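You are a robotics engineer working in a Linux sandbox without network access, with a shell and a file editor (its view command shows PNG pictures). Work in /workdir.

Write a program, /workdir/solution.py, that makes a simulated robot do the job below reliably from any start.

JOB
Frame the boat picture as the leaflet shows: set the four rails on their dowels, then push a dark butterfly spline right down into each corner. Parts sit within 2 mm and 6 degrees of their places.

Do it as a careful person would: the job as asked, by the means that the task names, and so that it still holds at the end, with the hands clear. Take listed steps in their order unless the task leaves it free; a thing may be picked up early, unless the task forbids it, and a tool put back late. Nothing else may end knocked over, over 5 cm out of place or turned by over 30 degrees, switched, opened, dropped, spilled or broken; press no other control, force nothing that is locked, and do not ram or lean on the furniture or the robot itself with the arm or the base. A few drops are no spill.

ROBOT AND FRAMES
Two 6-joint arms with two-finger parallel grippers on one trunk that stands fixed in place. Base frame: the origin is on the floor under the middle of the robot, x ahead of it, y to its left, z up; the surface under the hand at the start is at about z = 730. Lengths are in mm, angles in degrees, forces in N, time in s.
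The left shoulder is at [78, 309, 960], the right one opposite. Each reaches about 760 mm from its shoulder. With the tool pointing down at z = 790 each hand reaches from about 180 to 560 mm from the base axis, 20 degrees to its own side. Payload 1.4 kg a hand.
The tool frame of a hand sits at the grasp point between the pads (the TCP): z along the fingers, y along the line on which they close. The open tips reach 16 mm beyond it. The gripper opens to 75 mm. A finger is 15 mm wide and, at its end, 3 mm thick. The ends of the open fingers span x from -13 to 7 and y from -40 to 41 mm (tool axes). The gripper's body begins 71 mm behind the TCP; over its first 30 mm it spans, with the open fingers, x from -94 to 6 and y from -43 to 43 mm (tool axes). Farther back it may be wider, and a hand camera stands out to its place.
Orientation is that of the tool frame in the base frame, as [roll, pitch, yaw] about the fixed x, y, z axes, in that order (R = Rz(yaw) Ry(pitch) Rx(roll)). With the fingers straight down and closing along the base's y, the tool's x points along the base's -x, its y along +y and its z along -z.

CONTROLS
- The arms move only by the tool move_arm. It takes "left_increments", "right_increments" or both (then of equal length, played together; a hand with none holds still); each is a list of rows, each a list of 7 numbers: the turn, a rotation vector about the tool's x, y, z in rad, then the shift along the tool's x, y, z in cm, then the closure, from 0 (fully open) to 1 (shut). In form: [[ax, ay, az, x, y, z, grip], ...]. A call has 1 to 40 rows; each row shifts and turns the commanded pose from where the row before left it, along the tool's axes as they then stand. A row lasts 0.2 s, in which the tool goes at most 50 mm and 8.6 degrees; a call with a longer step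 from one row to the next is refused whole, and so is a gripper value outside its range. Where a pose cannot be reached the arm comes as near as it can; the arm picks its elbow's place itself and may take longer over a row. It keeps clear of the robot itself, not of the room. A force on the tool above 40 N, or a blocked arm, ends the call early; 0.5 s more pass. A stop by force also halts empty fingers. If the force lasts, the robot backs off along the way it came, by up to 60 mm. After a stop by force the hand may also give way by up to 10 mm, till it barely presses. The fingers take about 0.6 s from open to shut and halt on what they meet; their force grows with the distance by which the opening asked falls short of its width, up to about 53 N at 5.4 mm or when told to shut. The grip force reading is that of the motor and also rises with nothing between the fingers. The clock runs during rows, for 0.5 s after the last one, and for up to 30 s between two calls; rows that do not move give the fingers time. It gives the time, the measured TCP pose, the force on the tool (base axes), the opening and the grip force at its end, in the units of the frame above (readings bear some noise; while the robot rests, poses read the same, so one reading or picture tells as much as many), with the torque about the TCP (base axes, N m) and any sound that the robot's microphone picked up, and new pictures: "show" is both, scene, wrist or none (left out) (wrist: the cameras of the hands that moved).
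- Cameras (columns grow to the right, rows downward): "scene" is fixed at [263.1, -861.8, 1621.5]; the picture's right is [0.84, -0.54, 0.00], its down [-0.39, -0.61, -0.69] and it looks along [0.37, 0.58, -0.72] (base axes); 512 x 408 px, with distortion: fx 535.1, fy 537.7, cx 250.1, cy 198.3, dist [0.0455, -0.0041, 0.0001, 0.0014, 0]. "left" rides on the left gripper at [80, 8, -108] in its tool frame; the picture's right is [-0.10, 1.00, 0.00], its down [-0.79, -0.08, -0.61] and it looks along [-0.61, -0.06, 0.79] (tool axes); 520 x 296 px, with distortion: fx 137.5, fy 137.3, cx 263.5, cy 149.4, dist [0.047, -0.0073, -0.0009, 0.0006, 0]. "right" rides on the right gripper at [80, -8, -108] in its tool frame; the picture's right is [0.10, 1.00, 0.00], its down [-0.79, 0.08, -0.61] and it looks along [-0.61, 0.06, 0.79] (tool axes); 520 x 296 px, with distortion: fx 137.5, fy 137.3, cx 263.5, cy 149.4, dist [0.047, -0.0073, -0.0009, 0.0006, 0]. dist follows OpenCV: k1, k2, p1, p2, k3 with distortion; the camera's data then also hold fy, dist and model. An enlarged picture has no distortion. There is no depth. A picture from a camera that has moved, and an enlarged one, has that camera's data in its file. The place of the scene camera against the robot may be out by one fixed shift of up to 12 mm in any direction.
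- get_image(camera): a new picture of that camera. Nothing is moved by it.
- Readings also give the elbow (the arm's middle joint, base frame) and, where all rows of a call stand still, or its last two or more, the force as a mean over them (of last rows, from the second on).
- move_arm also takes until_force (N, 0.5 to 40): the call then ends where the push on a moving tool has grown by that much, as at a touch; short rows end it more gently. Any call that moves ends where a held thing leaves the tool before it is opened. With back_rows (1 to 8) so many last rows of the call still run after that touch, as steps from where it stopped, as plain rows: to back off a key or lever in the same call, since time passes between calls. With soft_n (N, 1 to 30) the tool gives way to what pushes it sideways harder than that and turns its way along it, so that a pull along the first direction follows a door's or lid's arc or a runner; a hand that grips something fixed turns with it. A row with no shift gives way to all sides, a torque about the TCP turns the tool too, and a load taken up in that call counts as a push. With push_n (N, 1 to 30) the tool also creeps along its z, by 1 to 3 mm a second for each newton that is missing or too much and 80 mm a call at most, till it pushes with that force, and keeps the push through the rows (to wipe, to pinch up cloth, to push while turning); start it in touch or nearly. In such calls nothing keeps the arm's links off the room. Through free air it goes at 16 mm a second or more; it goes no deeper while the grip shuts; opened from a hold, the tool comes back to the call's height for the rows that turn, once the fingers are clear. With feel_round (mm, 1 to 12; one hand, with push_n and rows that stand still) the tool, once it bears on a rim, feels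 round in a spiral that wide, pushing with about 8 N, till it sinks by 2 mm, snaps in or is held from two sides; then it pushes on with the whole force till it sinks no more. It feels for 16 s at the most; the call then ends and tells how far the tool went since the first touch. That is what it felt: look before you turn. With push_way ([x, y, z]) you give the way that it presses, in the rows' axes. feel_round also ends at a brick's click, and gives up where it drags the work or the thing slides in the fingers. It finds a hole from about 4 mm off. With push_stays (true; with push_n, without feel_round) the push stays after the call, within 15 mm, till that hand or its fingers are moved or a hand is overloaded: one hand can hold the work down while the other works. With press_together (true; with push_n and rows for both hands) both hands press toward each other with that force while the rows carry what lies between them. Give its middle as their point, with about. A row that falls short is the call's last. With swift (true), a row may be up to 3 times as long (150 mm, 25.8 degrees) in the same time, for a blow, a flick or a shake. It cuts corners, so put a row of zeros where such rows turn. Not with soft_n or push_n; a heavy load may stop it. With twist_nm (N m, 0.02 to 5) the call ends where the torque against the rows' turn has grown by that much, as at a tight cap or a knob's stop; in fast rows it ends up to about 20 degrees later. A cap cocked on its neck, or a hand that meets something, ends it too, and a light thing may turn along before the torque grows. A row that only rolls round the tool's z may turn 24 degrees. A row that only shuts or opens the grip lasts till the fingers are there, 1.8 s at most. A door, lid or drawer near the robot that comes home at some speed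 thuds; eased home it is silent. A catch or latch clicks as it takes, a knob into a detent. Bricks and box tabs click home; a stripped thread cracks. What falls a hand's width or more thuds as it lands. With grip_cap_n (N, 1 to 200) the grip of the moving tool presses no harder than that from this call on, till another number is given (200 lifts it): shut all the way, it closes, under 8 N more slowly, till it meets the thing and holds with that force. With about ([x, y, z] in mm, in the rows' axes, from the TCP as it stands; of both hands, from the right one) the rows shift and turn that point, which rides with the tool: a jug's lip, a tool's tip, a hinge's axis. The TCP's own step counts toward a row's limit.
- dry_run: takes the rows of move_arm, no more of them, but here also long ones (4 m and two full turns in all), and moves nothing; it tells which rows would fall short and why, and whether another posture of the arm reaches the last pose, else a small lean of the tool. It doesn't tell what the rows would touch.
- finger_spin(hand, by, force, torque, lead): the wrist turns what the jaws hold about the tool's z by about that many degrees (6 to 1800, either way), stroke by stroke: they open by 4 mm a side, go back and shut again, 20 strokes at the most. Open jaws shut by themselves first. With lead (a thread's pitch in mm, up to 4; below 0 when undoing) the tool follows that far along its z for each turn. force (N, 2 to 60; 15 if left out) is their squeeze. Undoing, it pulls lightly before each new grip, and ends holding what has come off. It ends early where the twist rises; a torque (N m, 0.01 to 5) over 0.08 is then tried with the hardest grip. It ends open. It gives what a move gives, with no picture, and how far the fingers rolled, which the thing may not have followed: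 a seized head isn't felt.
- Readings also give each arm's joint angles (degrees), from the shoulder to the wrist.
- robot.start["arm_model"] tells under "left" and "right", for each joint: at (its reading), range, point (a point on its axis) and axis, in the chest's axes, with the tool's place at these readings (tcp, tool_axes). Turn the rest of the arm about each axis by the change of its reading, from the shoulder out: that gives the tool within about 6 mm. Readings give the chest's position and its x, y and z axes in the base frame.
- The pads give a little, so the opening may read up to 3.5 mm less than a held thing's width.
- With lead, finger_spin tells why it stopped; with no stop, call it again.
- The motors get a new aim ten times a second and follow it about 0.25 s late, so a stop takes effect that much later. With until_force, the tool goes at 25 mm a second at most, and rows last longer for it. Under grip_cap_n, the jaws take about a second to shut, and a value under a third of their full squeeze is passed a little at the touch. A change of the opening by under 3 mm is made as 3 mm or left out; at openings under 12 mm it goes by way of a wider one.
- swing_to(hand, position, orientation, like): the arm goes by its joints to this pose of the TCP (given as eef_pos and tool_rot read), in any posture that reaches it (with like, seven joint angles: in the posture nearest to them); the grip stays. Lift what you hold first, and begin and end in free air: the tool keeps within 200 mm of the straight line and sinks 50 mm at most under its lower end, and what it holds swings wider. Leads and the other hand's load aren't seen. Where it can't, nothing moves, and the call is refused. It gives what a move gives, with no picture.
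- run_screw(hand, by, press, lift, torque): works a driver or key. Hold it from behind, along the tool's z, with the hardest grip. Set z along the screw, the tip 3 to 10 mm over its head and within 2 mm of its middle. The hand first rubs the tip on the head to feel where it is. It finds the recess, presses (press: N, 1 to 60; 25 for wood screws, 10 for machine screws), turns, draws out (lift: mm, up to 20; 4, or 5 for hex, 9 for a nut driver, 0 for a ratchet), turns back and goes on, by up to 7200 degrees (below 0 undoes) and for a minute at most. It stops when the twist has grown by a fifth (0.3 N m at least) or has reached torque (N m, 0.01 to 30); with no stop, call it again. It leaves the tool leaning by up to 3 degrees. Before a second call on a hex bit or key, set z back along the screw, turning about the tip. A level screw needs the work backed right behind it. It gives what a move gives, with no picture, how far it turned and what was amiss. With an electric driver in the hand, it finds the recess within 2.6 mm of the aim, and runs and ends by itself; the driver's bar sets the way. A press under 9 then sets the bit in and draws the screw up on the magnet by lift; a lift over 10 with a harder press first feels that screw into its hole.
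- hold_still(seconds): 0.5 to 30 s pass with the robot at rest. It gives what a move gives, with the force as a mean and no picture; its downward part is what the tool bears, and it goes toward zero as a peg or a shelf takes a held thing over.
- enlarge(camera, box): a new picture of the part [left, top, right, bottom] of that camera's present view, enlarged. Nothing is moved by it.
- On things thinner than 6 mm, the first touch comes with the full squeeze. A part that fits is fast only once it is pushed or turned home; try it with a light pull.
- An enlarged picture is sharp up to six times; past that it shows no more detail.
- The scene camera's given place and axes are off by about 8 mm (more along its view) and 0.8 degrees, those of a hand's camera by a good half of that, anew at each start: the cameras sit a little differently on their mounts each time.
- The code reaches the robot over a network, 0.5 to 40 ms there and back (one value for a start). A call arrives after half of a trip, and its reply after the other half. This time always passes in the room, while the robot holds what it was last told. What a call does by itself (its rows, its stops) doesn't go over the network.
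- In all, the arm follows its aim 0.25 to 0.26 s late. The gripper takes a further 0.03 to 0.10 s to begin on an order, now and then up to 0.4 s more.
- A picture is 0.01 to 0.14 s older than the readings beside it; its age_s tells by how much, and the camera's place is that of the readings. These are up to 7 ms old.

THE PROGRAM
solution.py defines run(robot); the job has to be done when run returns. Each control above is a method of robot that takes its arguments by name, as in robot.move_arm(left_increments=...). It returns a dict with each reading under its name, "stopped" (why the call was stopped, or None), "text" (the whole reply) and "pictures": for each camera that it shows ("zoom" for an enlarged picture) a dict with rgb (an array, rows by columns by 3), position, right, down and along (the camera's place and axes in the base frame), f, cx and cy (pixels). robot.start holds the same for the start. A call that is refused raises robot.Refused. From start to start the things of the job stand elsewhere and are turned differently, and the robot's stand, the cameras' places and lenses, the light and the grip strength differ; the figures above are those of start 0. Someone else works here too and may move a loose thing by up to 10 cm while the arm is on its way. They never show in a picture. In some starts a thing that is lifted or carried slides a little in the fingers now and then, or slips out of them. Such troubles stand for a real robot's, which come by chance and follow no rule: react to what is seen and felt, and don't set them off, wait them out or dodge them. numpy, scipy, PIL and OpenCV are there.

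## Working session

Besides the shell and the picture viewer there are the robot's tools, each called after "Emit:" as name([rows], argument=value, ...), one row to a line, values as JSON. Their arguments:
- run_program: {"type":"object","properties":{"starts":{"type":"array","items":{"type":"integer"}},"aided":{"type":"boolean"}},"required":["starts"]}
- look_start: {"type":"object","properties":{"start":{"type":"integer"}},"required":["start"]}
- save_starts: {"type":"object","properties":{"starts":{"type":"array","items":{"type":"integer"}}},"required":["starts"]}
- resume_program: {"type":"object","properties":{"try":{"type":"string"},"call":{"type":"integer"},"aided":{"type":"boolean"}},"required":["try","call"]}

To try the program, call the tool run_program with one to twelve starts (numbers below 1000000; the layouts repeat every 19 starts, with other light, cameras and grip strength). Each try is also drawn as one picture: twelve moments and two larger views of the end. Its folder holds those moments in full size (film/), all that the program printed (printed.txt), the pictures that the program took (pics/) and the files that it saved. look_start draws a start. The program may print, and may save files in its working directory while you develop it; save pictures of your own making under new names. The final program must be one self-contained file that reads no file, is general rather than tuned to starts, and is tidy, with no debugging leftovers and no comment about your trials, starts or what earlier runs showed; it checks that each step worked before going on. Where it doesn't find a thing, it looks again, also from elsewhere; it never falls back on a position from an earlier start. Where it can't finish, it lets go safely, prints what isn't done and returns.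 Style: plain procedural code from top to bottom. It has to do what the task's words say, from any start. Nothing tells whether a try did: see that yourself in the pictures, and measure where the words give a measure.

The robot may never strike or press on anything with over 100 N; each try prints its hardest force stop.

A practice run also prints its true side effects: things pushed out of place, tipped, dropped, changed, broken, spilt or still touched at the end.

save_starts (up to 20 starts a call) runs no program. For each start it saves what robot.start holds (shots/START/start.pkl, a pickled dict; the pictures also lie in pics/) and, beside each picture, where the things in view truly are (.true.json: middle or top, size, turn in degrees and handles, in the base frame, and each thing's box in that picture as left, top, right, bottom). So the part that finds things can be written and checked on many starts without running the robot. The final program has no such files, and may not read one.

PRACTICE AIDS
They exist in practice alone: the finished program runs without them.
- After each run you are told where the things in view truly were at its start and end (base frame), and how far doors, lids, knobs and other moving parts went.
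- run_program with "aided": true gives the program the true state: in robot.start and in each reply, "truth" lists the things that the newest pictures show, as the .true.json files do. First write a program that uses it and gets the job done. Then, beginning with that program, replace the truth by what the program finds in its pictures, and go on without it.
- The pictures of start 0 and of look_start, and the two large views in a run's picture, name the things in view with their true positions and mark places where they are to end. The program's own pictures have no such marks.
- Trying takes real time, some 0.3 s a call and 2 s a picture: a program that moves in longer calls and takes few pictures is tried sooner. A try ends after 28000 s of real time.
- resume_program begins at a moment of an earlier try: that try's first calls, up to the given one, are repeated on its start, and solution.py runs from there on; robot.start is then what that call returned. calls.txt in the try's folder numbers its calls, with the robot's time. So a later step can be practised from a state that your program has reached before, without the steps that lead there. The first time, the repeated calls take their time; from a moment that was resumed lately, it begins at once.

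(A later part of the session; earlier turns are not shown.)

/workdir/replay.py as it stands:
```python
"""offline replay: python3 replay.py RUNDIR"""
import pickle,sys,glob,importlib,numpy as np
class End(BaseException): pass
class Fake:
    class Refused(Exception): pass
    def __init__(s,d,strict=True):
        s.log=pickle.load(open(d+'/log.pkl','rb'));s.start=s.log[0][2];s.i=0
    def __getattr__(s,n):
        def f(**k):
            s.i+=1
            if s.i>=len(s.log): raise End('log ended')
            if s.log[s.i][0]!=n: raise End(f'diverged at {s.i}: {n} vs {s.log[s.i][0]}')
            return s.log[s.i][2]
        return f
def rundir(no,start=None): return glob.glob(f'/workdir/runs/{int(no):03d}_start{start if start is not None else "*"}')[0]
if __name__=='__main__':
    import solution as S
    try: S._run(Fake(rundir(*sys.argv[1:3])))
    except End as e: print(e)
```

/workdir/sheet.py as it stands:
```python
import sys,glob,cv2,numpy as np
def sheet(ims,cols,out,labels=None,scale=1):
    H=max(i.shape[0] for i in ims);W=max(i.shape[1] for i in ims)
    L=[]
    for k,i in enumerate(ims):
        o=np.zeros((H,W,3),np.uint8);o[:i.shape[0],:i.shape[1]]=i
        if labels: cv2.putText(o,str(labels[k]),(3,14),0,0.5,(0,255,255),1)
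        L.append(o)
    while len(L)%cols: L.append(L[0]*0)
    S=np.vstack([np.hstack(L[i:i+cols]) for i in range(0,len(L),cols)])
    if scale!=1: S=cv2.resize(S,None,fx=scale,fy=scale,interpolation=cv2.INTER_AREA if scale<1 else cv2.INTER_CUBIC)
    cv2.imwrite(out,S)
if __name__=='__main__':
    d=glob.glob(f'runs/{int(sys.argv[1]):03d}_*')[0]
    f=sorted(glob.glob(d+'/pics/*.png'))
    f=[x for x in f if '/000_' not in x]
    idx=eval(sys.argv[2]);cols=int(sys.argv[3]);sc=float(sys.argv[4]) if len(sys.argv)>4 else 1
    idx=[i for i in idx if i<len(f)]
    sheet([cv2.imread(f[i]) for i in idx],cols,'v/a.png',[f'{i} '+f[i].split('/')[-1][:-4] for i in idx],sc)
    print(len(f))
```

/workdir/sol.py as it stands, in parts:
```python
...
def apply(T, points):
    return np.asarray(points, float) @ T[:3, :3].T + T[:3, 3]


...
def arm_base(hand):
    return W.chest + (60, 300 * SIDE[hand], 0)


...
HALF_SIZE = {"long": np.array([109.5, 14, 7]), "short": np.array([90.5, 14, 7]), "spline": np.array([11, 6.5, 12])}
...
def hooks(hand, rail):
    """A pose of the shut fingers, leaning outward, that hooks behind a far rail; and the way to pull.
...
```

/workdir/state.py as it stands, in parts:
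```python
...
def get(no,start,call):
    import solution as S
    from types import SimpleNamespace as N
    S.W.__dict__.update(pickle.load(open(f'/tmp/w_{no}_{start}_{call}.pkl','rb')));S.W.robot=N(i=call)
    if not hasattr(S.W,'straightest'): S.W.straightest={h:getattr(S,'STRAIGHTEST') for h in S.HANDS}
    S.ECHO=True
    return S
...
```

```bash
cd /workdir && cat src/h_do.py
```

```text
# ---------------------------------------------------------------- handling

MITRE_ROOM = 0.45     # a short rail goes in this far outward, to clear the long rails' ends


def grasp(hand, goal, width):
    """Lower the open fingers round a thing and shut them. True if they hold something of its width."""
    if not (settle(hand, raised(goal, 17), 1.5) and settle(hand, goal, 1)):
        return False
    set_opening(hand, 0)
    note("  shut", opening(hand), width, (tool_pose(hand) - goal)[:3, 3], W.now[hand + "_contact_force"])  #dev
    return width - 6 < opening(hand) < width + 4


def let_go(hand, width):
    """Open the fingers and draw them up along their pads, so as not to lift what leans on them."""
    set_opening(hand, width)
    W.held, closing = None, aimed_pose(hand)[:3, 1]
    push(hand, HOVER * unit((0, 0, 1) - closing[2] * closing))


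def tow_picture(plan):
    """Pull the picture some way toward where both arms can work on it, after clearing its way."""
    note("tow", plan.hand, plan.pitch, plan.cost, plan.gain, plan.pull, plan.handle, len(plan.struck), plan.end)  #dev
    if plan.struck:
        clear_one_of(plan.struck)
        return
    hand, W.tows, W.missed_tows = plan.hand, W.tows + 1, W.missed_tows + 1
    set_opening(hand, plan.width + 14)
    if travel(hand, raised(W.picture @ plan.hold, HOVER)) and see_picture(hand):
        goal = W.picture @ plan.hold
        pull = plan.pull * min(1, (150 - 2 * plan.pitch) / np.linalg.norm(plan.pull))
        while np.linalg.norm(pull) > 10 and (clearance(shifted(goal, pull), plan.width, [STAND]) < 0
                                             or not within_reach(hand, shifted(goal, pull), 0)):
            pull *= 0.9
        if grasp(hand, goal, plan.width):
            slide(hand, pull)
            W.picture = shifted(W.picture, flat((tool_pose(hand) - goal)[:3, 3]))
            W.place, W.missed_tows = W.place + 1, 0
        let_go(hand, plan.width + 14)
    find_picture(hand)
    look_around(hand, W.picture[:3, 3] - (110, 0, 0))


def measure_grip(views):
    """Fit the held part, which may have slid in the fingers. False if it isn't seen."""
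    held, tool = W.held, views[0].tool
    rail = held.kind in RAILS
    guesses = (tool @ pose(ry(turn), (along, 0, down)) @ held.in_hand for along, down, turn in itertools.product(
        (0, -7, 7, -14, 14) if rail else (0, -3, 3), (0, 4), (0, -10, 10, -22, 22)))
    best = first_good(itertools.chain(
        [fit(views, EDGES[held.kind], tool @ held.in_hand, 2.5 if rail else 1.5, (9, 9, 9, 2, 5, 5))],
        (fit(views, EDGES[held.kind], guess, 4 if rail else 2) for guess in guesses)))
    note("    in hand", best.score, best.hits, to_vector(inv(held.in_hand) @ inv(tool) @ best.T) * DEG)  #dev
    if best.score > 0.65:
        held.in_hand = inv(tool) @ best.T
    return best.score > 0.65


def sits_still(views):
    """Whether the held part is as it was in the fingers. Against a dark pocket a spline's
    distance can't be told, so only a change across the line of sight counts."""
    if W.held.kind in RAILS:
        return measure_grip(views)
    expected = views[0].tool @ W.held.in_hand
    result = fit(views, EDGES["spline"], expected, 1.5, (1, 1, 1, 2, 5, 5))
    aside = np.cross((result.T - expected)[:3, 3], unit((expected - views[0].T)[:3, 3]))
    note("    still", result.score, result.hits, np.linalg.norm(aside), to_vector(inv(expected) @ result.T) * DEG)  #dev
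    return result.score > 0.62 and np.linalg.norm(aside) < 0.6


def holding(hand):
    """Whether a part is still in the hand; if it has slipped out, remember where."""
    if W.held and opening(hand) < 4:
        note("LOST", tool_pose(hand)[:3, 3])  #dev
        print(f"A {NAMES[W.held.kind]} slipped out of the {hand} hand.")
        T = tool_pose(hand) @ W.held.in_hand
        W.held, W.fallen, W.fallen_along = None, T[:3, 3], T[:3, 0]
    return W.held is not None


def held_views(hand, margin):
    return close_views(hand, W.held.kind, tool_pose(hand) @ W.held.in_hand, margin)


def pick_up(hand, part, grip):
    """Take a loose part with a grip and lift it. True if it is in the hand."""
    note("pick", hand, part.kind, part.T[:3, 3], grip.cost, grip.opening, to_vector(pose(rx(180)) @ grip.hold) * DEG)  #dev
    set_opening(hand, grip.opening)
    planned = part.T
    if not (travel(hand, raised(part.T @ grip.hold, HOVER)) and refit(hand, part)):
        return False
    goal = pose(rz(bearing((part.T @ grip.hold)[:, 1]) - bearing((planned @ grip.hold)[:, 1])) @ planned[:3, :3],
                part.T[:3, 3]) @ grip.hold
    distance, angle = apart(part.T, planned)
    if distance > 12 or angle > 40 or slack(hand, goal) < -3:
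        return False
    if not grasp(hand, goal, grip.width):
        let_go(hand, grip.opening)
        return False
    forget(part)
    W.held = SimpleNamespace(hand=hand, kind=part.kind, in_hand=squeezed(inv(tool_pose(hand)) @ part.T, grip.axis),
                             width=grip.width, origin=goal, attempts=part.attempts)
    lift(hand, HOVER + 10)
    if holding(hand):
        measure_grip(held_views(hand, 10))
    return holding(hand)


def set_down(hand):
    """Put the held part down on a free place, or else back where it was. False if it slipped out."""
    held, blocked = W.held, []
    for attempt in range(7):
        places = [T for T in free_places(hand, held.kind) if all(apart(T, tried)[0] > 40 for tried in blocked)]
        way = way_down(hand, held.kind, held.in_hand, held.width, places)
        goal = way[0] if way else held.origin
        there = apart(aimed_pose(hand), raised(goal, HOVER))[0] < 15
        arrived = travel(hand, raised(goal, HOVER))
        if not holding(hand):
            return False
        if not arrived:
            continue
        if not there and attempt < 3:
            point = (goal @ held.in_hand)[:3, 3]
            measure_grip(held_views(hand, 10))
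            take_stock(snap(hand, square(point, 130)), point, 130)
            continue
        note("set down", (goal @ held.in_hand)[:3, 3], way and way[1])  #dev
        if settle(hand, raised(goal, 10), 1.5) and settle(hand, raised(goal, 1), 1.5):
            lift(hand, -2.5)
        if (tool_pose(hand) - goal)[2, 3] < 5 or attempt == 6:
            break
        blocked.append(goal @ held.in_hand)
        lift(hand, HOVER)
    if not holding(hand):
        return False
    T = tool_pose(hand) @ held.in_hand
    if held.kind in RAILS and tilt(T[:3, 2]) > 30:
        W.fallen = T[:3, 3]
    else:
        W.parts.append(SimpleNamespace(kind=held.kind, T=straightened(held.kind, T), score=0.5, attempts=held.attempts))
    let_go(hand, held.width + 12)
    return True


def misplacement(kind, T, slot):
    """How far a part's holes, or the corners of its foot, are beside and above their places in a slot."""
    probes = np.array([(sign * HOLE_AT.get(kind, 10), 0, -HALF_SIZE[kind][2]) for sign in (1, -1)])
    off = apply(inv(slot) @ T, probes) - probes
    return np.linalg.norm(off[:, :2], axis=1).max(), off[:, 2].min(), off[:, 2].max()


def line_up(hand, slot):
    """Steer the held part by sight as it sinks toward its slot; going one way only keeps the joints'
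    friction steady. Gives the slot's pose once the part hangs right over it, or None."""
    low = (tool_pose(hand) @ W.held.in_hand - W.picture @ slot)[2, 3]
    for step in range(18):
        if low < DOWEL_TOP + 1.5:
            lift(hand, 13)
            low += 11
        height = low - max(2.2, 0.55 * (low - 17))
        if not (nudge(hand, raised(W.picture @ slot, height) @ inv(W.held.in_hand)) and holding(hand)):
            return None
        views = held_views(hand, 30)
        result = sits_still(views) and first_good(fit_picture(views, W.picture, reach) for reach in (5, 2.4))
        if not result:
            return None
        level = rz(bearing(result.T[:, 0]))
        W.picture = pose(level, apply(result.T, slot[:3, 3]) - level @ slot[:3, 3])
        beside, low, _ = misplacement(W.held.kind, views[0].tool @ W.held.in_hand, W.picture @ slot)
        note("   line up", beside, low, to_vector(inv(W.picture @ slot) @ views[0].tool @ W.held.in_hand) * DEG)  #dev
        if beside < 0.65 + 0.03 * step and low < 21.5:
            return W.picture @ slot
    return None


def lower_into(hand, target):
    """Let the lined-up part down into its slot. False if it stands on the rim instead."""
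    def height():
        return (tool_pose(hand) @ W.held.in_hand - target)[2, 3]

    tips = apply(tool_pose(hand), FINGER_OUTLINE)[:, 2].min() - height() - W.picture[2, 3]
    end = max(DOWEL_TOP + 1.5 - tips, 0) if W.held.kind == "spline" else -0.5
    for goal in (9, 8, end, end, end):
        strained = (aimed_pose(hand) - tool_pose(hand))[2, 3] < -6.5 or W.now[hand + "_contact_force"][2] > 27
        if height() > goal + 1.5 and not strained and not lift(hand, max(goal - height(), -10), 2):
            return False
        note("   lower", to_vector(inv(target) @ tool_pose(hand) @ W.held.in_hand) * DEG, (aimed_pose(hand) - tool_pose(hand))[:3, 3], W.now[hand + "_contact_force"])  #dev
        if goal == 8 and height() > 11.5:
            return False
    return height() < max(end + 3, 6)


def put_in(hand):
    """Put the held part into a slot. Gives the slot's index, or None with the part perhaps still held."""
    kind = W.held.kind
    for _ in range(7):
        way = holding(hand) and way_in(hand, kind, W.held.in_hand, W.held.width, margin=0)
        if not way:
            return None
        index, W.held.in_hand = way
        slot = SLOTS[kind][index] @ pose(None, (0, MITRE_ROOM * (kind == "short"), 0))
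        note("put in", kind, index)  #dev
        if not (travel(hand, raised(W.picture @ slot, HOVER) @ inv(W.held.in_hand)) and holding(hand)):
            continue
        if not see_picture(hand):
            find_picture(hand)
            continue
        if not measure_grip(held_views(hand, 10)):
            continue
        target = line_up(hand, slot)
        if target is not None and lower_into(hand, target) or not holding(hand):
            let_go(hand, 2 * HALF_SIZE[kind][int(kind in RAILS)] + 7)
            return index
        lift(hand, 25)
    return None


def inspect(hand, kind, index):
    """Measure a part in its slot from where the hand is: its pose and its misplacement, or None."""
    views = close_views(hand, kind, W.picture @ SLOTS[kind][index], 30)
    picture = first_good(fit_picture(views, W.picture, reach) for reach in (5, 2.4))
    if picture is None:
        return None
    slot = picture.T @ SLOTS[kind][index]
    blockers = blocking([(other_kind, picture.T @ SLOTS[other_kind][at])
                         for other_kind, at in W.seated - {(kind, index)}])
    best = first_good((fit(views, EDGES[kind], raised(slot, height), 2.4 if kind in RAILS else 1.5, (9, 9, 9, 2, 5, 5),
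                           blockers) for height in (0, 3, 7, 11, 14)), 0.9)
    best = right_way_round(views, kind, best, blockers)
    if kind == "spline":      # its distance shows less well than that it stands in line with its pocket
        ray = unit((best.T - views[0].T)[:3, 3])
        best.T = shifted(best.T, ray * np.clip(flat((slot - best.T)[:3, 3]) @ ray / (1.02 - ray[2] ** 2), -7, 7))
    note("inspect", kind, index, best.score, best.hits, misplacement(kind, best.T, slot), to_vector(inv(slot) @ best.T) * DEG, tilt((best.T - views[0].T)[:3, 3]))  #dev
    return (best.T, *misplacement(kind, best.T, slot)) if best.score > 0.6 else None


def press(hand, kind, index, proud, newtons):
    """Push a part that stands proud of its slot straight down with the shut fingertips. True if it took the force."""
    slot, options = W.picture @ SLOTS[kind][index], []
    top = raised(slot, HALF_SIZE[kind][2] + proud)[:3, 3]
    for pitch, turn in itertools.product(range(-24, 25, 8), range(0, 360, 30)):
        tool = tips_at(pointing_down(bearing(slot[:, 1]) + turn, pitch), pitch, 0, top)
        if within_reach(hand, tool, 4) and clearance(tool, 0, [STAND]) > 0:
            options.append((abs(pitch + 6) + 40 * bool(turn % 180) + 0.1 * apart(tool, aimed_pose(hand))[1], tool))
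    if not options:
        return False
    hold = inv(W.picture) @ min(options, key=lambda entry: entry[0])[1]
    set_opening(hand, 0)
    if not (travel(hand, raised(W.picture @ hold, 30)) and see_picture(hand)):
        return False
    goal, force = W.picture @ hold, 0
    if settle(hand, raised(goal, 12), 2) and settle(hand, raised(goal, 4), 1.5):
        idle = W.now[hand + "_contact_force"][2]
        for _ in range(3 + int(newtons / 3 + proud / 2)):
            aside = flat((goal - tool_pose(hand))[:3, 3])
            if force > newtons or not push(hand, 0.4 * aside - (0, 0, 3), 1.5):
                break
            force = W.now[hand + "_contact_force"][2] - idle
            note("  pressed", (tool_pose(hand) - goal)[:3, 3], apart(tool_pose(hand), goal)[1], (aimed_pose(hand) - goal)[:3, 3], W.now[hand + "_contact_force"])  #dev
    lift(hand, HOVER + 10)
    return force > newtons


def confirm(hand, kind, index, looking=True, attempts=0):
    """Check that a part sits right down in its slot; looking tells whether the hand is over it already.
    A spline is pushed home first, and so is a rail that stands proud, harder each time.
    A part that still doesn't sit is a loose one again, with so many attempts spent on it."""
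    last, pushes = None, 0
    W.seated.add((kind, index))
    for attempt in range(5):
        if attempt or not looking:
            look_at(hand, apply(W.picture, SLOTS[kind][index][:3, 3]), 200, attempt - looking, slant=32)
        found = inspect(hand, kind, index) if see_picture(hand) or find_picture(hand) else None
        if found is None:
            continue
        last, beside, low, high = found
        if beside < 1.8 and high < 1.5 and (kind in RAILS or (kind, index) in W.pushed):
            return True
        if beside < 2.5 and low < 12.5 and attempt < 4 and press(hand, kind, index, max(low, 0), 16 + 4 * pushes):
            W.pushed.add((kind, index))
            pushes += 1
    W.seated.discard((kind, index))
    W.pushed.discard((kind, index))
    if last is None:
        W.fallen = apply(W.picture, SLOTS[kind][index][:3, 3])
    else:
        W.parts.append(SimpleNamespace(kind=kind, T=last, score=0.5, attempts=attempts))
    return False


def rake(hand, rail):
    """Pull a rail that is beyond grasping toward the arm, after clearing its way."""
    hook = hooks(hand, rail)
    if hook is None:
        return False
    tool, way = hook
    length = np.clip(beyond_base(hand, rail.T[:3, 3]) - 525, 30, 100)
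    while length > 25 and in_the_way(rail, way * length, 19):
        length -= 4
    blockers = in_the_way(rail, way * length, 19)
    note("rake", rail.T[:3, 3], tilt(tool[:3, 2]), length, way, len(blockers))  #dev
    if blockers:
        return clear_one_of(blockers)
    set_opening(hand, 0)
    planned = rail.T
    if not (travel(hand, raised(tool, HOVER)) and refit(hand, rail)) or apart(rail.T, planned)[0] > 10:
        return False
    goal = shifted(tool, (rail.T - planned)[:3, 3])
    if settle(hand, raised(goal, 16), 1.5) and settle(hand, goal, 1.2):
        slide(hand, way * (length + 8))
        push(hand, -5 * way)
    lift(hand, HOVER)
    forget(rail)
    look_around(hand, planned[:3, 3] + way * length)
    find_boards()
    return True


def hand_for(part):
    """The hand on a part's side; the hands take turns at a stubborn part that both can reach."""
    hand = nearer_hand(part.T[:3, 3])
    if part.attempts > 2 and part.attempts % 2 and beyond_base(other(hand), part.T[:3, 3]) < 560:
        return other(hand)
    return hand


def clear_away(part):
    """Move a part to a free place near its arm, standing as it should."""
    hand = hand_for(part)
    grip = grip_for_setting_aside(hand, part)
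    if grip is not None:
        return pick_up(hand, part, grip) and set_down(hand)
    if part.kind in RAILS and beyond_base(hand, part.T[:3, 3]) > 525:
        return rake(hand, part)
    neighbours = [known for known in W.parts if known is not part and distances(part.T[:3, 3], *part_box(known)) < 60]
    for known in neighbours:
        grip = examine(known) and grip_for_setting_aside(hand, known)
        if grip:
            return pick_up(hand, known, grip) and set_down(hand)
    return False


def clear_one_of(parts):
    part = min(parts, key=lambda part: part.attempts)
    part.attempts += 1
    return examine(part) and clear_away(part)


def work_on(part, due):
    """Put a loose part in if it is due and can go straight there; else bring it to where it can."""
    part.attempts += 1
    if not examine(part):
        return
    hand = hand_for(part)
    for index in open_slots(part.kind):
        offs = [misplacement(part.kind, T, W.picture @ SLOTS[part.kind][index]) for T in turned_ways(part.kind, part.T)]
        if any(beside < 2.5 and high < 4 for beside, _, high in offs):
            forget(part)
            confirm(hand, part.kind, index, looking=False, attempts=part.attempts)
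            return
    grip = grip_for_slot(hand, part) if due else None
    if grip is None:
        clear_away(part)
    elif pick_up(hand, part, grip):
        index = put_in(hand)
        if index is not None:
            confirm(hand, part.kind, index)
        elif holding(hand):
            set_down(hand)
```

```bash
cd /workdir && cat src/b_arm.py; cat state.py
```

```text
# ---------------------------------------------------------------- arms

UPPER_ARM, FOREARM, WRIST = 264.0, np.array([-60.0, 0, 245]), 74.0
FLANGE_TO_TCP = np.array([44, 0, 166.3])
STRAIGHTEST = 36.0       # the least angle that the elbow is given, so that the arm is never stretched out
FULL_OPENING = 75.0


def other(hand):
    return HANDS[hand == HANDS[0]]


def arm_base(hand):
    return W.chest + (60, 300 * SIDE[hand], 0)


def forward(hand, q):
    """Tool pose for the six joint angles."""
    R = rz(q[0])
    p = arm_base(hand) + R[:, 0] * 20
    R = R @ ry(q[1])
    p = p + R[:, 2] * UPPER_ARM
    R = R @ ry(q[2])
    p = p + R @ FOREARM
    R = R @ ry(q[3])
    p = p + R[:, 2] * WRIST
    R = R @ rx(q[4]) @ rz(q[5])
    return pose(R, p + R @ FLANGE_TO_TCP)


def joints_for(hand, T):
    """Joint angles for a tool pose; beyond the arm's length the elbow's angle goes on falling."""
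    w = T[:3, 3] - T[:3, :3] @ FLANGE_TO_TCP - arm_base(hand)
    swing = bearing(w)
    M = rz(-swing) @ T[:3, :3]
    dip = math.atan2(M[0, 2], M[2, 2]) % (2 * math.pi)
    u = math.hypot(w[0], w[1]) - 20 - WRIST * math.sin(dip)
    v = w[2] - WRIST * math.cos(dip)
    fore = math.hypot(FOREARM[0], FOREARM[2])
    cosine = (u * u + v * v - UPPER_ARM ** 2 - fore ** 2) / (2 * UPPER_ARM * fore)
    bend = math.acos(max(cosine, -1)) if cosine < 1 else 1 - cosine
    shoulder = math.atan2(u, v) - math.atan2(fore * math.sin(bend), UPPER_ARM + fore * math.cos(bend))
    elbow = bend + math.atan2(-FOREARM[0], FOREARM[2])
    side = math.asin(max(-1, min(1, -M[1, 2])))
    return np.r_[swing, np.degrees([shoulder, elbow, dip - shoulder - elbow, side, math.atan2(M[1, 0], M[1, 1])])]


def seat_error(hand, errors):
    """How the arm's base is shifted and tilted. Its errors are six joint offsets, a shift and a tilt."""
    base = pose(None, arm_base(hand))
    return base @ pose(rx(errors[9]) @ ry(errors[10]), errors[6:9]) @ inv(base)


def set_errors(hand, errors):
    W.errors[hand], W.unseat[hand] = errors, inv(seat_error(hand, errors))


def corrected(hand, read, q, errors):
    """The true pose of a tool that is read, or commanded, at a pose with the joint angles q."""
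    return seat_error(hand, errors) @ forward(hand, q + errors[:6]) @ inv(forward(hand, q)) @ read


def motor_angles(hand, T):
    return joints_for(hand, W.unseat[hand] @ T) - W.errors[hand][:6]


def slack(hand, T):
    """How many degrees the joints have to spare at a pose; below zero it is out of reach."""
    q = motor_angles(hand, T)
    return min(q[2] - W.straightest[hand] - 1, 150 - q[2], 85 - abs(q[3]), 70 - abs(q[4]), 115 - abs(q[5]))


def call(name, **arguments):
    """Use one of the robot's controls. Gives its reply, or None if it is refused."""
    try:
        reply = getattr(W.robot, name)(**arguments)
    except W.robot.Refused as refusal:
        print(f"The robot refused {name}: {refusal}")
        return None
    if "t" in reply:
        W.now = reply
    return reply


def read_pose(hand):
    roll, pitch, yaw = W.now[hand + "_tool_rot"]
    return pose(rz(yaw) @ ry(pitch) @ rx(roll), W.now[hand + "_eef_pos"])


def read_joints(hand):
    a, s = W.now[hand + "_joint angles"], -SIDE[hand]
    return np.array([s * a[0], a[1], a[3], a[4], s * (a[5] - 90), s * a[6]])


def tool_pose(hand):
    return corrected(hand, read_pose(hand), read_joints(hand), W.errors[hand])


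def aimed_pose(hand):
    return corrected(hand, W.aim[hand], joints_for(hand, W.aim[hand]), W.errors[hand])


def opening(hand):
    return W.now[hand + "_gripper_width"]


def play(hand, aims, rest=1):
    """Command the aims row by row. False if the robot stopped early or fell short."""
    rows, at = [], W.aim[hand]
    for aim in aims:
        v = to_vector(inv(at) @ aim)
        rows.append([*map(float, v[3:]), *map(float, v[:3] / 10), W.closure[hand]])
        at = aim
    rows += [[0.0] * 6 + [W.closure[hand]]] * rest
    for first in range(0, len(rows), 40):
        reply = call("move_arm", **{hand + "_increments": rows[first:first + 40]})
        if reply is None or reply["stopped"] or "out of reach" in reply["text"]:
            note("HALTED", reply and [l for l in reply["text"].split("\n") if "out of" in l])  #dev
            take_bearings(hand)
            return False
    W.aim[hand] = at
    return True


def take_bearings(hand):
    """After a hand's halt neither hand's commanded pose is known, so command both outright, elbows well bent."""
    elbow = read_joints(hand)[2]
    if W.now.get("stopped") and elbow < W.straightest[hand] + 1:
        W.straightest[hand] = float(np.clip(elbow + 4, W.straightest[hand], STRAIGHTEST + 8))
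    call("hold_still", seconds=0.5)
    for arm in (other(hand), hand):
        W.aim[arm] = attainable(arm, read_pose(arm))
        reply = call("swing_to", hand=arm, position=W.aim[arm][:3, 3].tolist(), orientation=W.now[arm + "_tool_rot"],
                     like=W.now[arm + "_joint angles"])
        if reply is None or reply["stopped"]:
            W.aim[arm] = read_pose(arm)


def attainable(hand, aim):
    """An aim, drawn in toward the arm and turned back from the wrist's stop as far as the joints need."""
    inward = -rz(joints_for(hand, aim)[0])[:, 0]
    for shift in np.arange(0, 220, 0.5):
        q = joints_for(hand, shifted(aim, shift * inward))
        if q[2] > W.straightest[hand] - 0.01 and q[3] < 87:
            return forward(hand, np.r_[q[:5], np.clip(q[5], -116.5, 116.5)])
    return aim


def path_to(hand, start, goal, speed):
    """Aims from start to goal: the wrist swings round the arm's base and the tool's height changes evenly."""
    goal = attainable(hand, goal)
    q0, q1 = joints_for(hand, start), joints_for(hand, goal)
    base = arm_base(hand)
    r0, r1 = (np.linalg.norm((apply(T, -FLANGE_TO_TCP) - base)[:2]) for T in (start, goal))
    count = max(1, math.ceil(apart(start, goal)[0] / speed))
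    while True:
        aims = []
        for s in np.arange(1, count) / count:
            q = q0 + s * (q1 - q0)
            R = forward(hand, q)[:3, :3]
            p = base + rz(q[0])[:, 0] * (r0 + s * (r1 - r0)) + R @ FLANGE_TO_TCP
            aims.append(attainable(hand, pose(R, (p[0], p[1], start[2, 3] + s * (goal[2, 3] - start[2, 3])))))
        aims.append(goal)
        steps = [apart(a, b) for a, b in zip([start] + aims, aims)]
        excess = max(max(d / 45, angle / min(8, speed / 4 + 1)) for d, angle in steps)
        if excess <= 1 or count > 150:
            return aims
        count = math.ceil(count * excess)


def aim_for(hand, goal):
    """What to command for a true pose. One beyond the arm's length is drawn in, at the same height and lean."""
    inward = -rz(motor_angles(hand, goal)[0])[:, 0]
    for shift in range(0, 300, 2):
        q = motor_angles(hand, shifted(goal, shift * inward))
        if q[2] > 20:
            break
    return forward(hand, q)


def move(hand, *goals, speed=30, rest=1):
    """Take the tool through the goals, at so many mm a row."""
    aims = [W.aim[hand]]
    for goal in goals:
        aims += path_to(hand, aims[-1], aim_for(hand, goal), speed)
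    return play(hand, aims[1:], rest)


def nudge(hand, goal):
    """Shift the aim toward what the tool still lacks to a goal nearby. The last few mm count
    half, because the joints make up part of them by themselves."""
    lack = to_vector(inv(tool_pose(hand)) @ goal)
    lack[:3] -= 0.45 * np.clip(lack[:3], -4, 4)
    lack[3:] *= 0.7
    return play(hand, path_to(hand, W.aim[hand], W.aim[hand] @ from_vector(lack), 6))


def settle(hand, goal, within=1.0):
    """Make up for friction and sag until the tool is at a goal. False if something is in its way."""
    for step in range(6):
        distance, angle = apart(tool_pose(hand), goal)
        note("      settle", (tool_pose(hand) - goal)[:3, 3], angle, (aimed_pose(hand) - goal)[:3, 3], W.now[hand + "_contact_force"])  #dev
        if max(distance, angle) < within + 0.3 * max(step - 1, 0):
            return True
        if not nudge(hand, goal):
            return False
        if apart(tool_pose(hand), aimed_pose(hand))[0] > 11:
            note("OBSTRUCTED", hand)  #dev
            take_bearings(hand)
            return False
    return apart(tool_pose(hand), goal)[0] < 5


def push(hand, shift, speed=8, rest=1):
    """Shift the aim, whatever the tool meets."""
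    return play(hand, path_to(hand, W.aim[hand], shifted(W.aim[hand], shift), speed), rest)


def lift(hand, by, speed=8):
    return push(hand, (0, 0, by), speed)


def slide(hand, shift):
    """Drag what the fingers have along the table, then ease off the pull."""
    start, aim = tool_pose(hand)[:3, 3], W.aim[hand]
    for _ in range(int(np.linalg.norm(shift) / 22) + 3):
        lack = start + shift - tool_pose(hand)[:3, 3]
        note("      slide", lack, apart(tool_pose(hand), aim)[1], W.now[hand + "_contact_force"], opening(hand))  #dev
        step = flat(lack) * min(1, 22 / max(np.linalg.norm(lack), 1)) + (0, 0, 0.6 * lack[2])
        if np.linalg.norm(lack) < 4:
            break
        if not push(hand, step, rest=0):
            return
    eased = shifted(aim, flat(tool_pose(hand)[:3, 3] - start) + (0, 0, (W.aim[hand] - aim)[2, 3]))
    play(hand, path_to(hand, W.aim[hand], eased, 8))


def set_opening(hand, width):
    W.closure[hand] = float(np.clip(1 - width / FULL_OPENING, 0, 1))
    play(hand, [], rest=3)


"""state.py RUN START call...: keep W as it is just before those calls; load with from state import get"""
import sys,pickle,importlib.util,copy
from replay import Fake, End, rundir
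def get(no,start,call):
    import solution as S
    from types import SimpleNamespace as N
    S.W.__dict__.update(pickle.load(open(f'/tmp/w_{no}_{start}_{call}.pkl','rb')));S.W.robot=N(i=call)
    if not hasattr(S.W,'straightest'): S.W.straightest={h:getattr(S,'STRAIGHTEST') for h in S.HANDS}
    S.ECHO=True
    return S
if __name__=='__main__':
    no,start,*calls=map(int,sys.argv[1:])
    sp=importlib.util.spec_from_file_location('old',f'/workdir/ver/{no:03d}.py');S=importlib.util.module_from_spec(sp);sp.loader.exec_module(S)
    r=Fake(rundir(no,start));r.log=r.log[:max(calls)+1];c0=S.call
    def call(name,**k):
        if r.i+1 in calls: pickle.dump({a:b for a,b in vars(S.W).items() if a not in('robot','sightings')},open(f'/tmp/w_{no}_{start}_{r.i+1}.pkl','wb'))
        return c0(name,**k)
    S.call=call
    try: S._run(r)
    except End as e: print(e)
```

```bash
cd /workdir && cp ver/049.py ver/050.py; awk '$1>=156 && $1<=220' runs/050_start390/printed.txt | cut -c1-220 | head -120; tail -5 runs/050_start390/printed.txt | cut -c1-250; python state.py 50 390 192 217 300 2>&1 | tail -3; ls runs/050_start390/pics | sed -n '1,400p' | awk -F_ '$1>=186 && $1<=222' | grep png
```

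```text
Not in place: 1 long rail(s), 2 short rail(s), 4 spline(s).
calls 467 cpu 154 t 639.0
log ended
186_zoom.png
189_zoom.png
190_zoom.png
194_zoom.png
210_zoom.png
212_zoom.png
215_zoom.png
216_zoom.png
218_zoom.png
219_zoom.png
221_zoom.png
```

```bash
cd /workdir && cat nt.sh; head -c 1500 runs/050_start390/printed.txt; ls runs/050_start390; cat pp.py
```

```text
# nt.sh RUN START [from to]: digest of the notes
f=$(printf "runs/%03d_start%s/notes.txt" $1 $2)
if [ -n "$3" ]; then awk -v a=$3 -v b=$4 '$1>=a && $1<=b' $f | uniq | cut -c1-${5:-170}
else grep -vE "settle|slide|  picture|lower|in hand|line up|sighting|pressed|fingers" $f | cut -c1-150; fi
Not in place: 1 long rail(s), 2 short rail(s), 4 spline(s).
calls 467 cpu 154 t 639.0
calls.txt
film
film.png
log.pkl
notes.txt
pics
printed.txt
solution.py
"""pp.py RUN START first last cols scale: the saved pictures whose numbers lie in a range"""
import sys,glob,cv2
from sheet import sheet
no,st,a,b,cols=map(int,sys.argv[1:6]);sc=float(sys.argv[6])
F=[f for f in sorted(glob.glob(f'runs/{no:03d}_start{st}/pics/*_zoom.png')) if a<=int(f.split('/')[-1].split('_')[0])<=b]
sheet([cv2.imread(f) for f in F],cols,'v/a.png',[f.split('/')[-1].split('_')[0] for f in F],sc)
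```

```bash
cd /workdir && sh nt.sh 50 390 156 220 200; python pp.py 50 390 186 222 3 0.6
```

```text
156   refit long [0.99, 342, [670.0, 404.3, 745.7], [-1.7, -0.3, 1.1, 0.8, -0.0, 0.3]]
156 pick left long [670.0, 404.3, 745.7] 21.5 44.0 [74.9, -0.0, -12.2, -0.0, -36.0, 0.0]
160   refit long [0.06, 25, [683.3, 419.8, 741.7], [-20.7, 0.6, -2.6, -3.3, -0.6, -1.3]]
160 tow left 0 9.5 12.14 [-18.6, 30.3, 0.0] [96.0, 33.0, 4.2] 0 [373.07, 20.84, -172.75, 3.52]
163     picture 0.94 699 [-0.6, 0.5, -0.0, 0.1, 0.0, 0.2]
163       settle [-3.3, 0.8, 22.8] 0.68 [-0.9, 0.6, 25.0] [3.2, -5.9, -1.2]
164       settle [0.2, 0.9, 5.8] 0.34 [0.7, 0.5, 4.0] [-4.0, 3.5, 0.2]
165       settle [0.2, -0.3, 1.4] 0.52 [0.5, 0.0, -0.0] [0.1, 1.2, 2.1]
165       settle [0.2, -0.3, 18.4] 0.52 [0.5, 0.0, 17.0] [0.1, 1.2, 2.1]
166       settle [1.2, -0.4, 3.4] 0.38 [0.1, 0.4, 0.3] [0.1, 0.8, 1.8]
167       settle [0.2, -1.1, 1.4] 0.46 [-0.6, 0.7, -1.5] [-0.2, 1.2, 1.8]
168       settle [0.7, -0.5, -0.1] 0.27 [-0.8, 1.3, -2.3] [-2.0, 3.6, 0.6]
169   shut 5.1 6 [0.1, -1.1, -0.4] [-4.1, 5.9, 2.2]
169       slide [-18.6, 30.3, 0.0] 1.93 [-4.1, 5.9, 2.2] 5.1
170       slide [-17.5, 26.8, 0.1] 5.49 [4.3, -7.0, 4.9] 5.1
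171       slide [-3.8, 4.9, 0.3] 4.82 [4.7, -6.8, 5.1] 5.4
172       slide [-3.5, 4.3, 0.2] 6.07 [5.3, -6.8, 5.7] 5.4
178     picture 0.92 641 [-1.5, 10.9, 0.6, -0.1, -0.1, -7.3]
183   refit long [0.06, 22, [665.9, 395.3, 748.6], [9.8, 2.5, 2.3, -1.0, 1.9, 2.4]]
186   refit long [0.24, 92, [666.0, 399.4, 754.7], [7.0, -0.0, 8.6, 3.3, -1.7, -5.8]]
186 GONE long [670.0, 404.3, 745.7]
191   refit long [0.93, 498, [752.9, 400.7, 739.8], [-1.9, -1.4, 3.7, 1.3, 0.3, 0.4]]
191 rake [752.9, 400.7, 739.8] 49.76 92.0 [-1.0, 0.3, -0.0] 0
195   refit long [0.98, 426, [752.5, 398.9, 737.5], [1.7, 0.9, -2.3, 0.2, 0.0, -0.3]]
195       settle [0.6, 2.4, 28.1] 0.71 [0.4, 1.8, 28.3] [-11.8, -1.8, 2.3]
196       settle [1.0, -0.2, 4.3] 0.19 [-0.3, -0.1, 3.2] [-0.1, 0.3, 2.9]
197       settle [-2.1, -0.0, -1.7] 0.37 [-0.9, -0.1, 0.8] [5.6, 1.4, -1.3]
198       settle [2.3, 0.9, 3.4] 0.7 [0.2, -0.0, 1.8] [-11.3, -1.5, 2.5]
199       settle [0.9, -0.6, 1.4] 0.51 [-1.0, -0.6, -0.1] [-8.2, -1.3, 3.7]
199       settle [0.9, -0.6, 17.4] 0.51 [-1.0, -0.6, 15.9] [-8.2, -1.3, 3.7]
200       settle [-2.8, -0.7, 2.7] 0.43 [-2.1, 0.7, 1.4] [0.3, 1.0, 1.7]
201       settle [-1.8, -0.8, 0.3] 0.46 [-0.6, 1.1, -0.1] [-11.7, -1.1, 3.4]
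202       settle [-0.9, -1.6, 0.3] 0.24 [0.4, 1.6, -0.3] [-2.8, 0.2, 2.7]
203       settle [1.0, -0.6, 1.5] 0.33 [0.8, 2.5, -0.4] [-11.6, -2.0, 3.7]
203       slide [-96.4, 26.5, 0.0] 2.05 [-11.6, -2.0, 3.7] 0.0
204       slide [-75.5, 20.0, 4.5] 0.93 [9.9, 1.2, -2.3] 0.0
205       slide [-56.0, 15.1, 0.9] 1.57 [9.8, 1.0, -2.9] 0.0
206       slide [-36.9, 8.9, -2.5] 2.11 [6.8, 0.9, -1.6] 0.0
207       slide [-14.8, 3.7, -1.5] 1.99 [5.7, 1.6, -2.2] 0.0
208       slide [-0.3, -1.2, 2.0] 1.59 [5.4, 1.0, -2.9] 0.0
216   refit long [0.88, 455, [731.9, 408.2, 737.8], [-1.3, -0.9, 1.5, 0.5, -0.0, 0.3]]
219   refit long [0.88, 445, [732.0, 408.8, 737.6], [-0.5, -0.3, -0.2, -0.1, 0.1, 0.1]]
```

View /workdir/v/a.png

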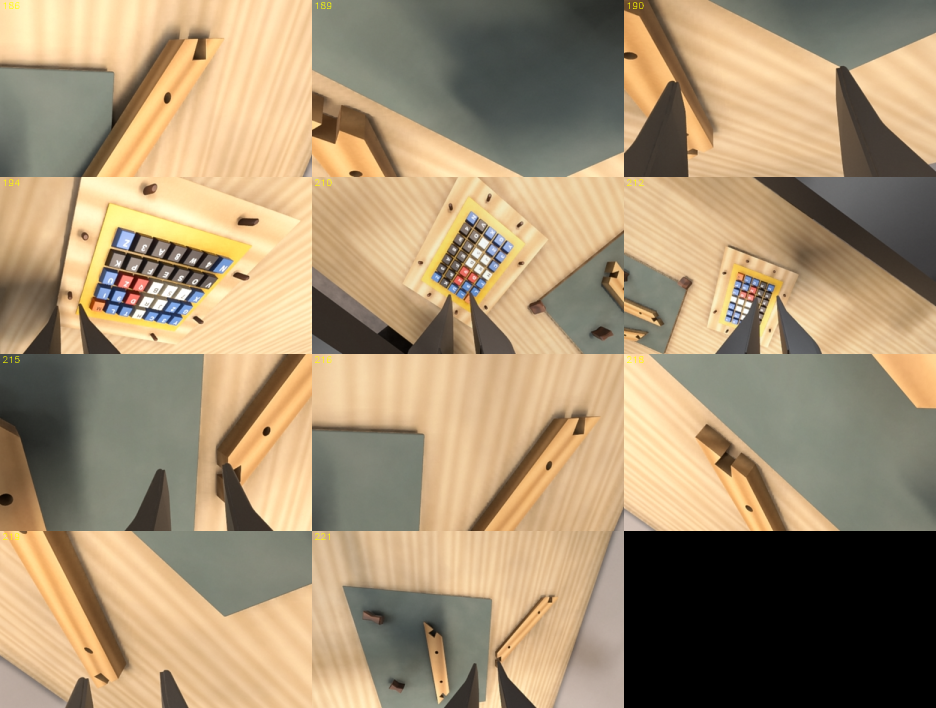

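```bash
cd /workdir && cat > b1.py <<'E'
from state import get
import numpy as np,cv2,itertools,math
def draw(S,name,extra=()):
    W=S.W;im=np.full((900,900,3),255,np.uint8)
    def px(p): return (int(450-(p[1]-330)*1.6),int(880-(p[0]-330)*1.6))
    def box(T,h,c):
        P=S.apply(T,[(a*h[0],b*h[1],0) for a,b in((1,1),(1,-1),(-1,-1),(-1,1))]);cv2.polylines(im,[np.array([px(p) for p in P])],True,c,2)
    for b in W.boards: box(b,(S.BOARD_HALF,)*2,(0,120,0))
    for p in W.parts: box(p.T,S.HALF_SIZE[p.kind],(0,120,255))
    for r in(550,600,650,700): cv2.circle(im,px(S.arm_base('left')),int(r*1.6),(200,200,200),1)
    for p in extra: cv2.circle(im,px(p),4,(255,0,0),-1)
    cv2.imwrite(name,im);return im
if __name__=='__main__':
    S=get(50,390,192);r=[p for p in S.W.parts if p.kind=='long' and p.T[1,3]>0][0]
    h=S.hooks('left',r);print(r.T.round(2),h[0].round(2),h[1]);a=draw(S,'v/a.png',[S.apply(h[0],(0,0,16))])
    S=get(50,390,217);r=[p for p in S.W.parts if p.kind=='long' and p.T[1,3]>0][0]
    print(r.T.round(2),S.hooks('left',r),[b.round(1) for b in S.W.boards]);b=draw(S,'v/a.png')
    cv2.imwrite('v/a.png',cv2.resize(np.hstack([a,b]),None,fx=.7,fy=.7))
E
python b1.py
```

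```text
[[ -0.6   0.8  -0.  752.9]
 [ -0.8  -0.6  -0.  400.7]
 [ -0.    0.    1.  739.8]
 [  0.    0.    0.    1. ]] [[ -0.3  -0.6   0.8 734.7]
 [ -0.9   0.4  -0.1 346.4]
 [ -0.3  -0.7  -0.7 756.2]
 [  0.    0.    0.    1. ]] [-1.   0.3 -0. ]
[[ -0.7   0.7  -0.  731.9]
 [ -0.7  -0.7  -0.  408.2]
 [ -0.    0.    1.  737.8]
 [  0.    0.    0.    1. ]] None [array([[  1. ,  -0.1,   0. , 548. ],
       [  0.1,   1. ,   0. , 328. ],
       [  0. ,   0. ,   1. , 734.5],
       [  0. ,   0. ,   0. ,   1. ]]), array([[   1. ,   -0. ,    0. ,  540. ],
       [   0. ,    1. ,    0. , -262. ],
       [   0. ,    0. ,    1. ,  734.5],
       [   0. ,    0. ,    0. ,    1. ]])]
```

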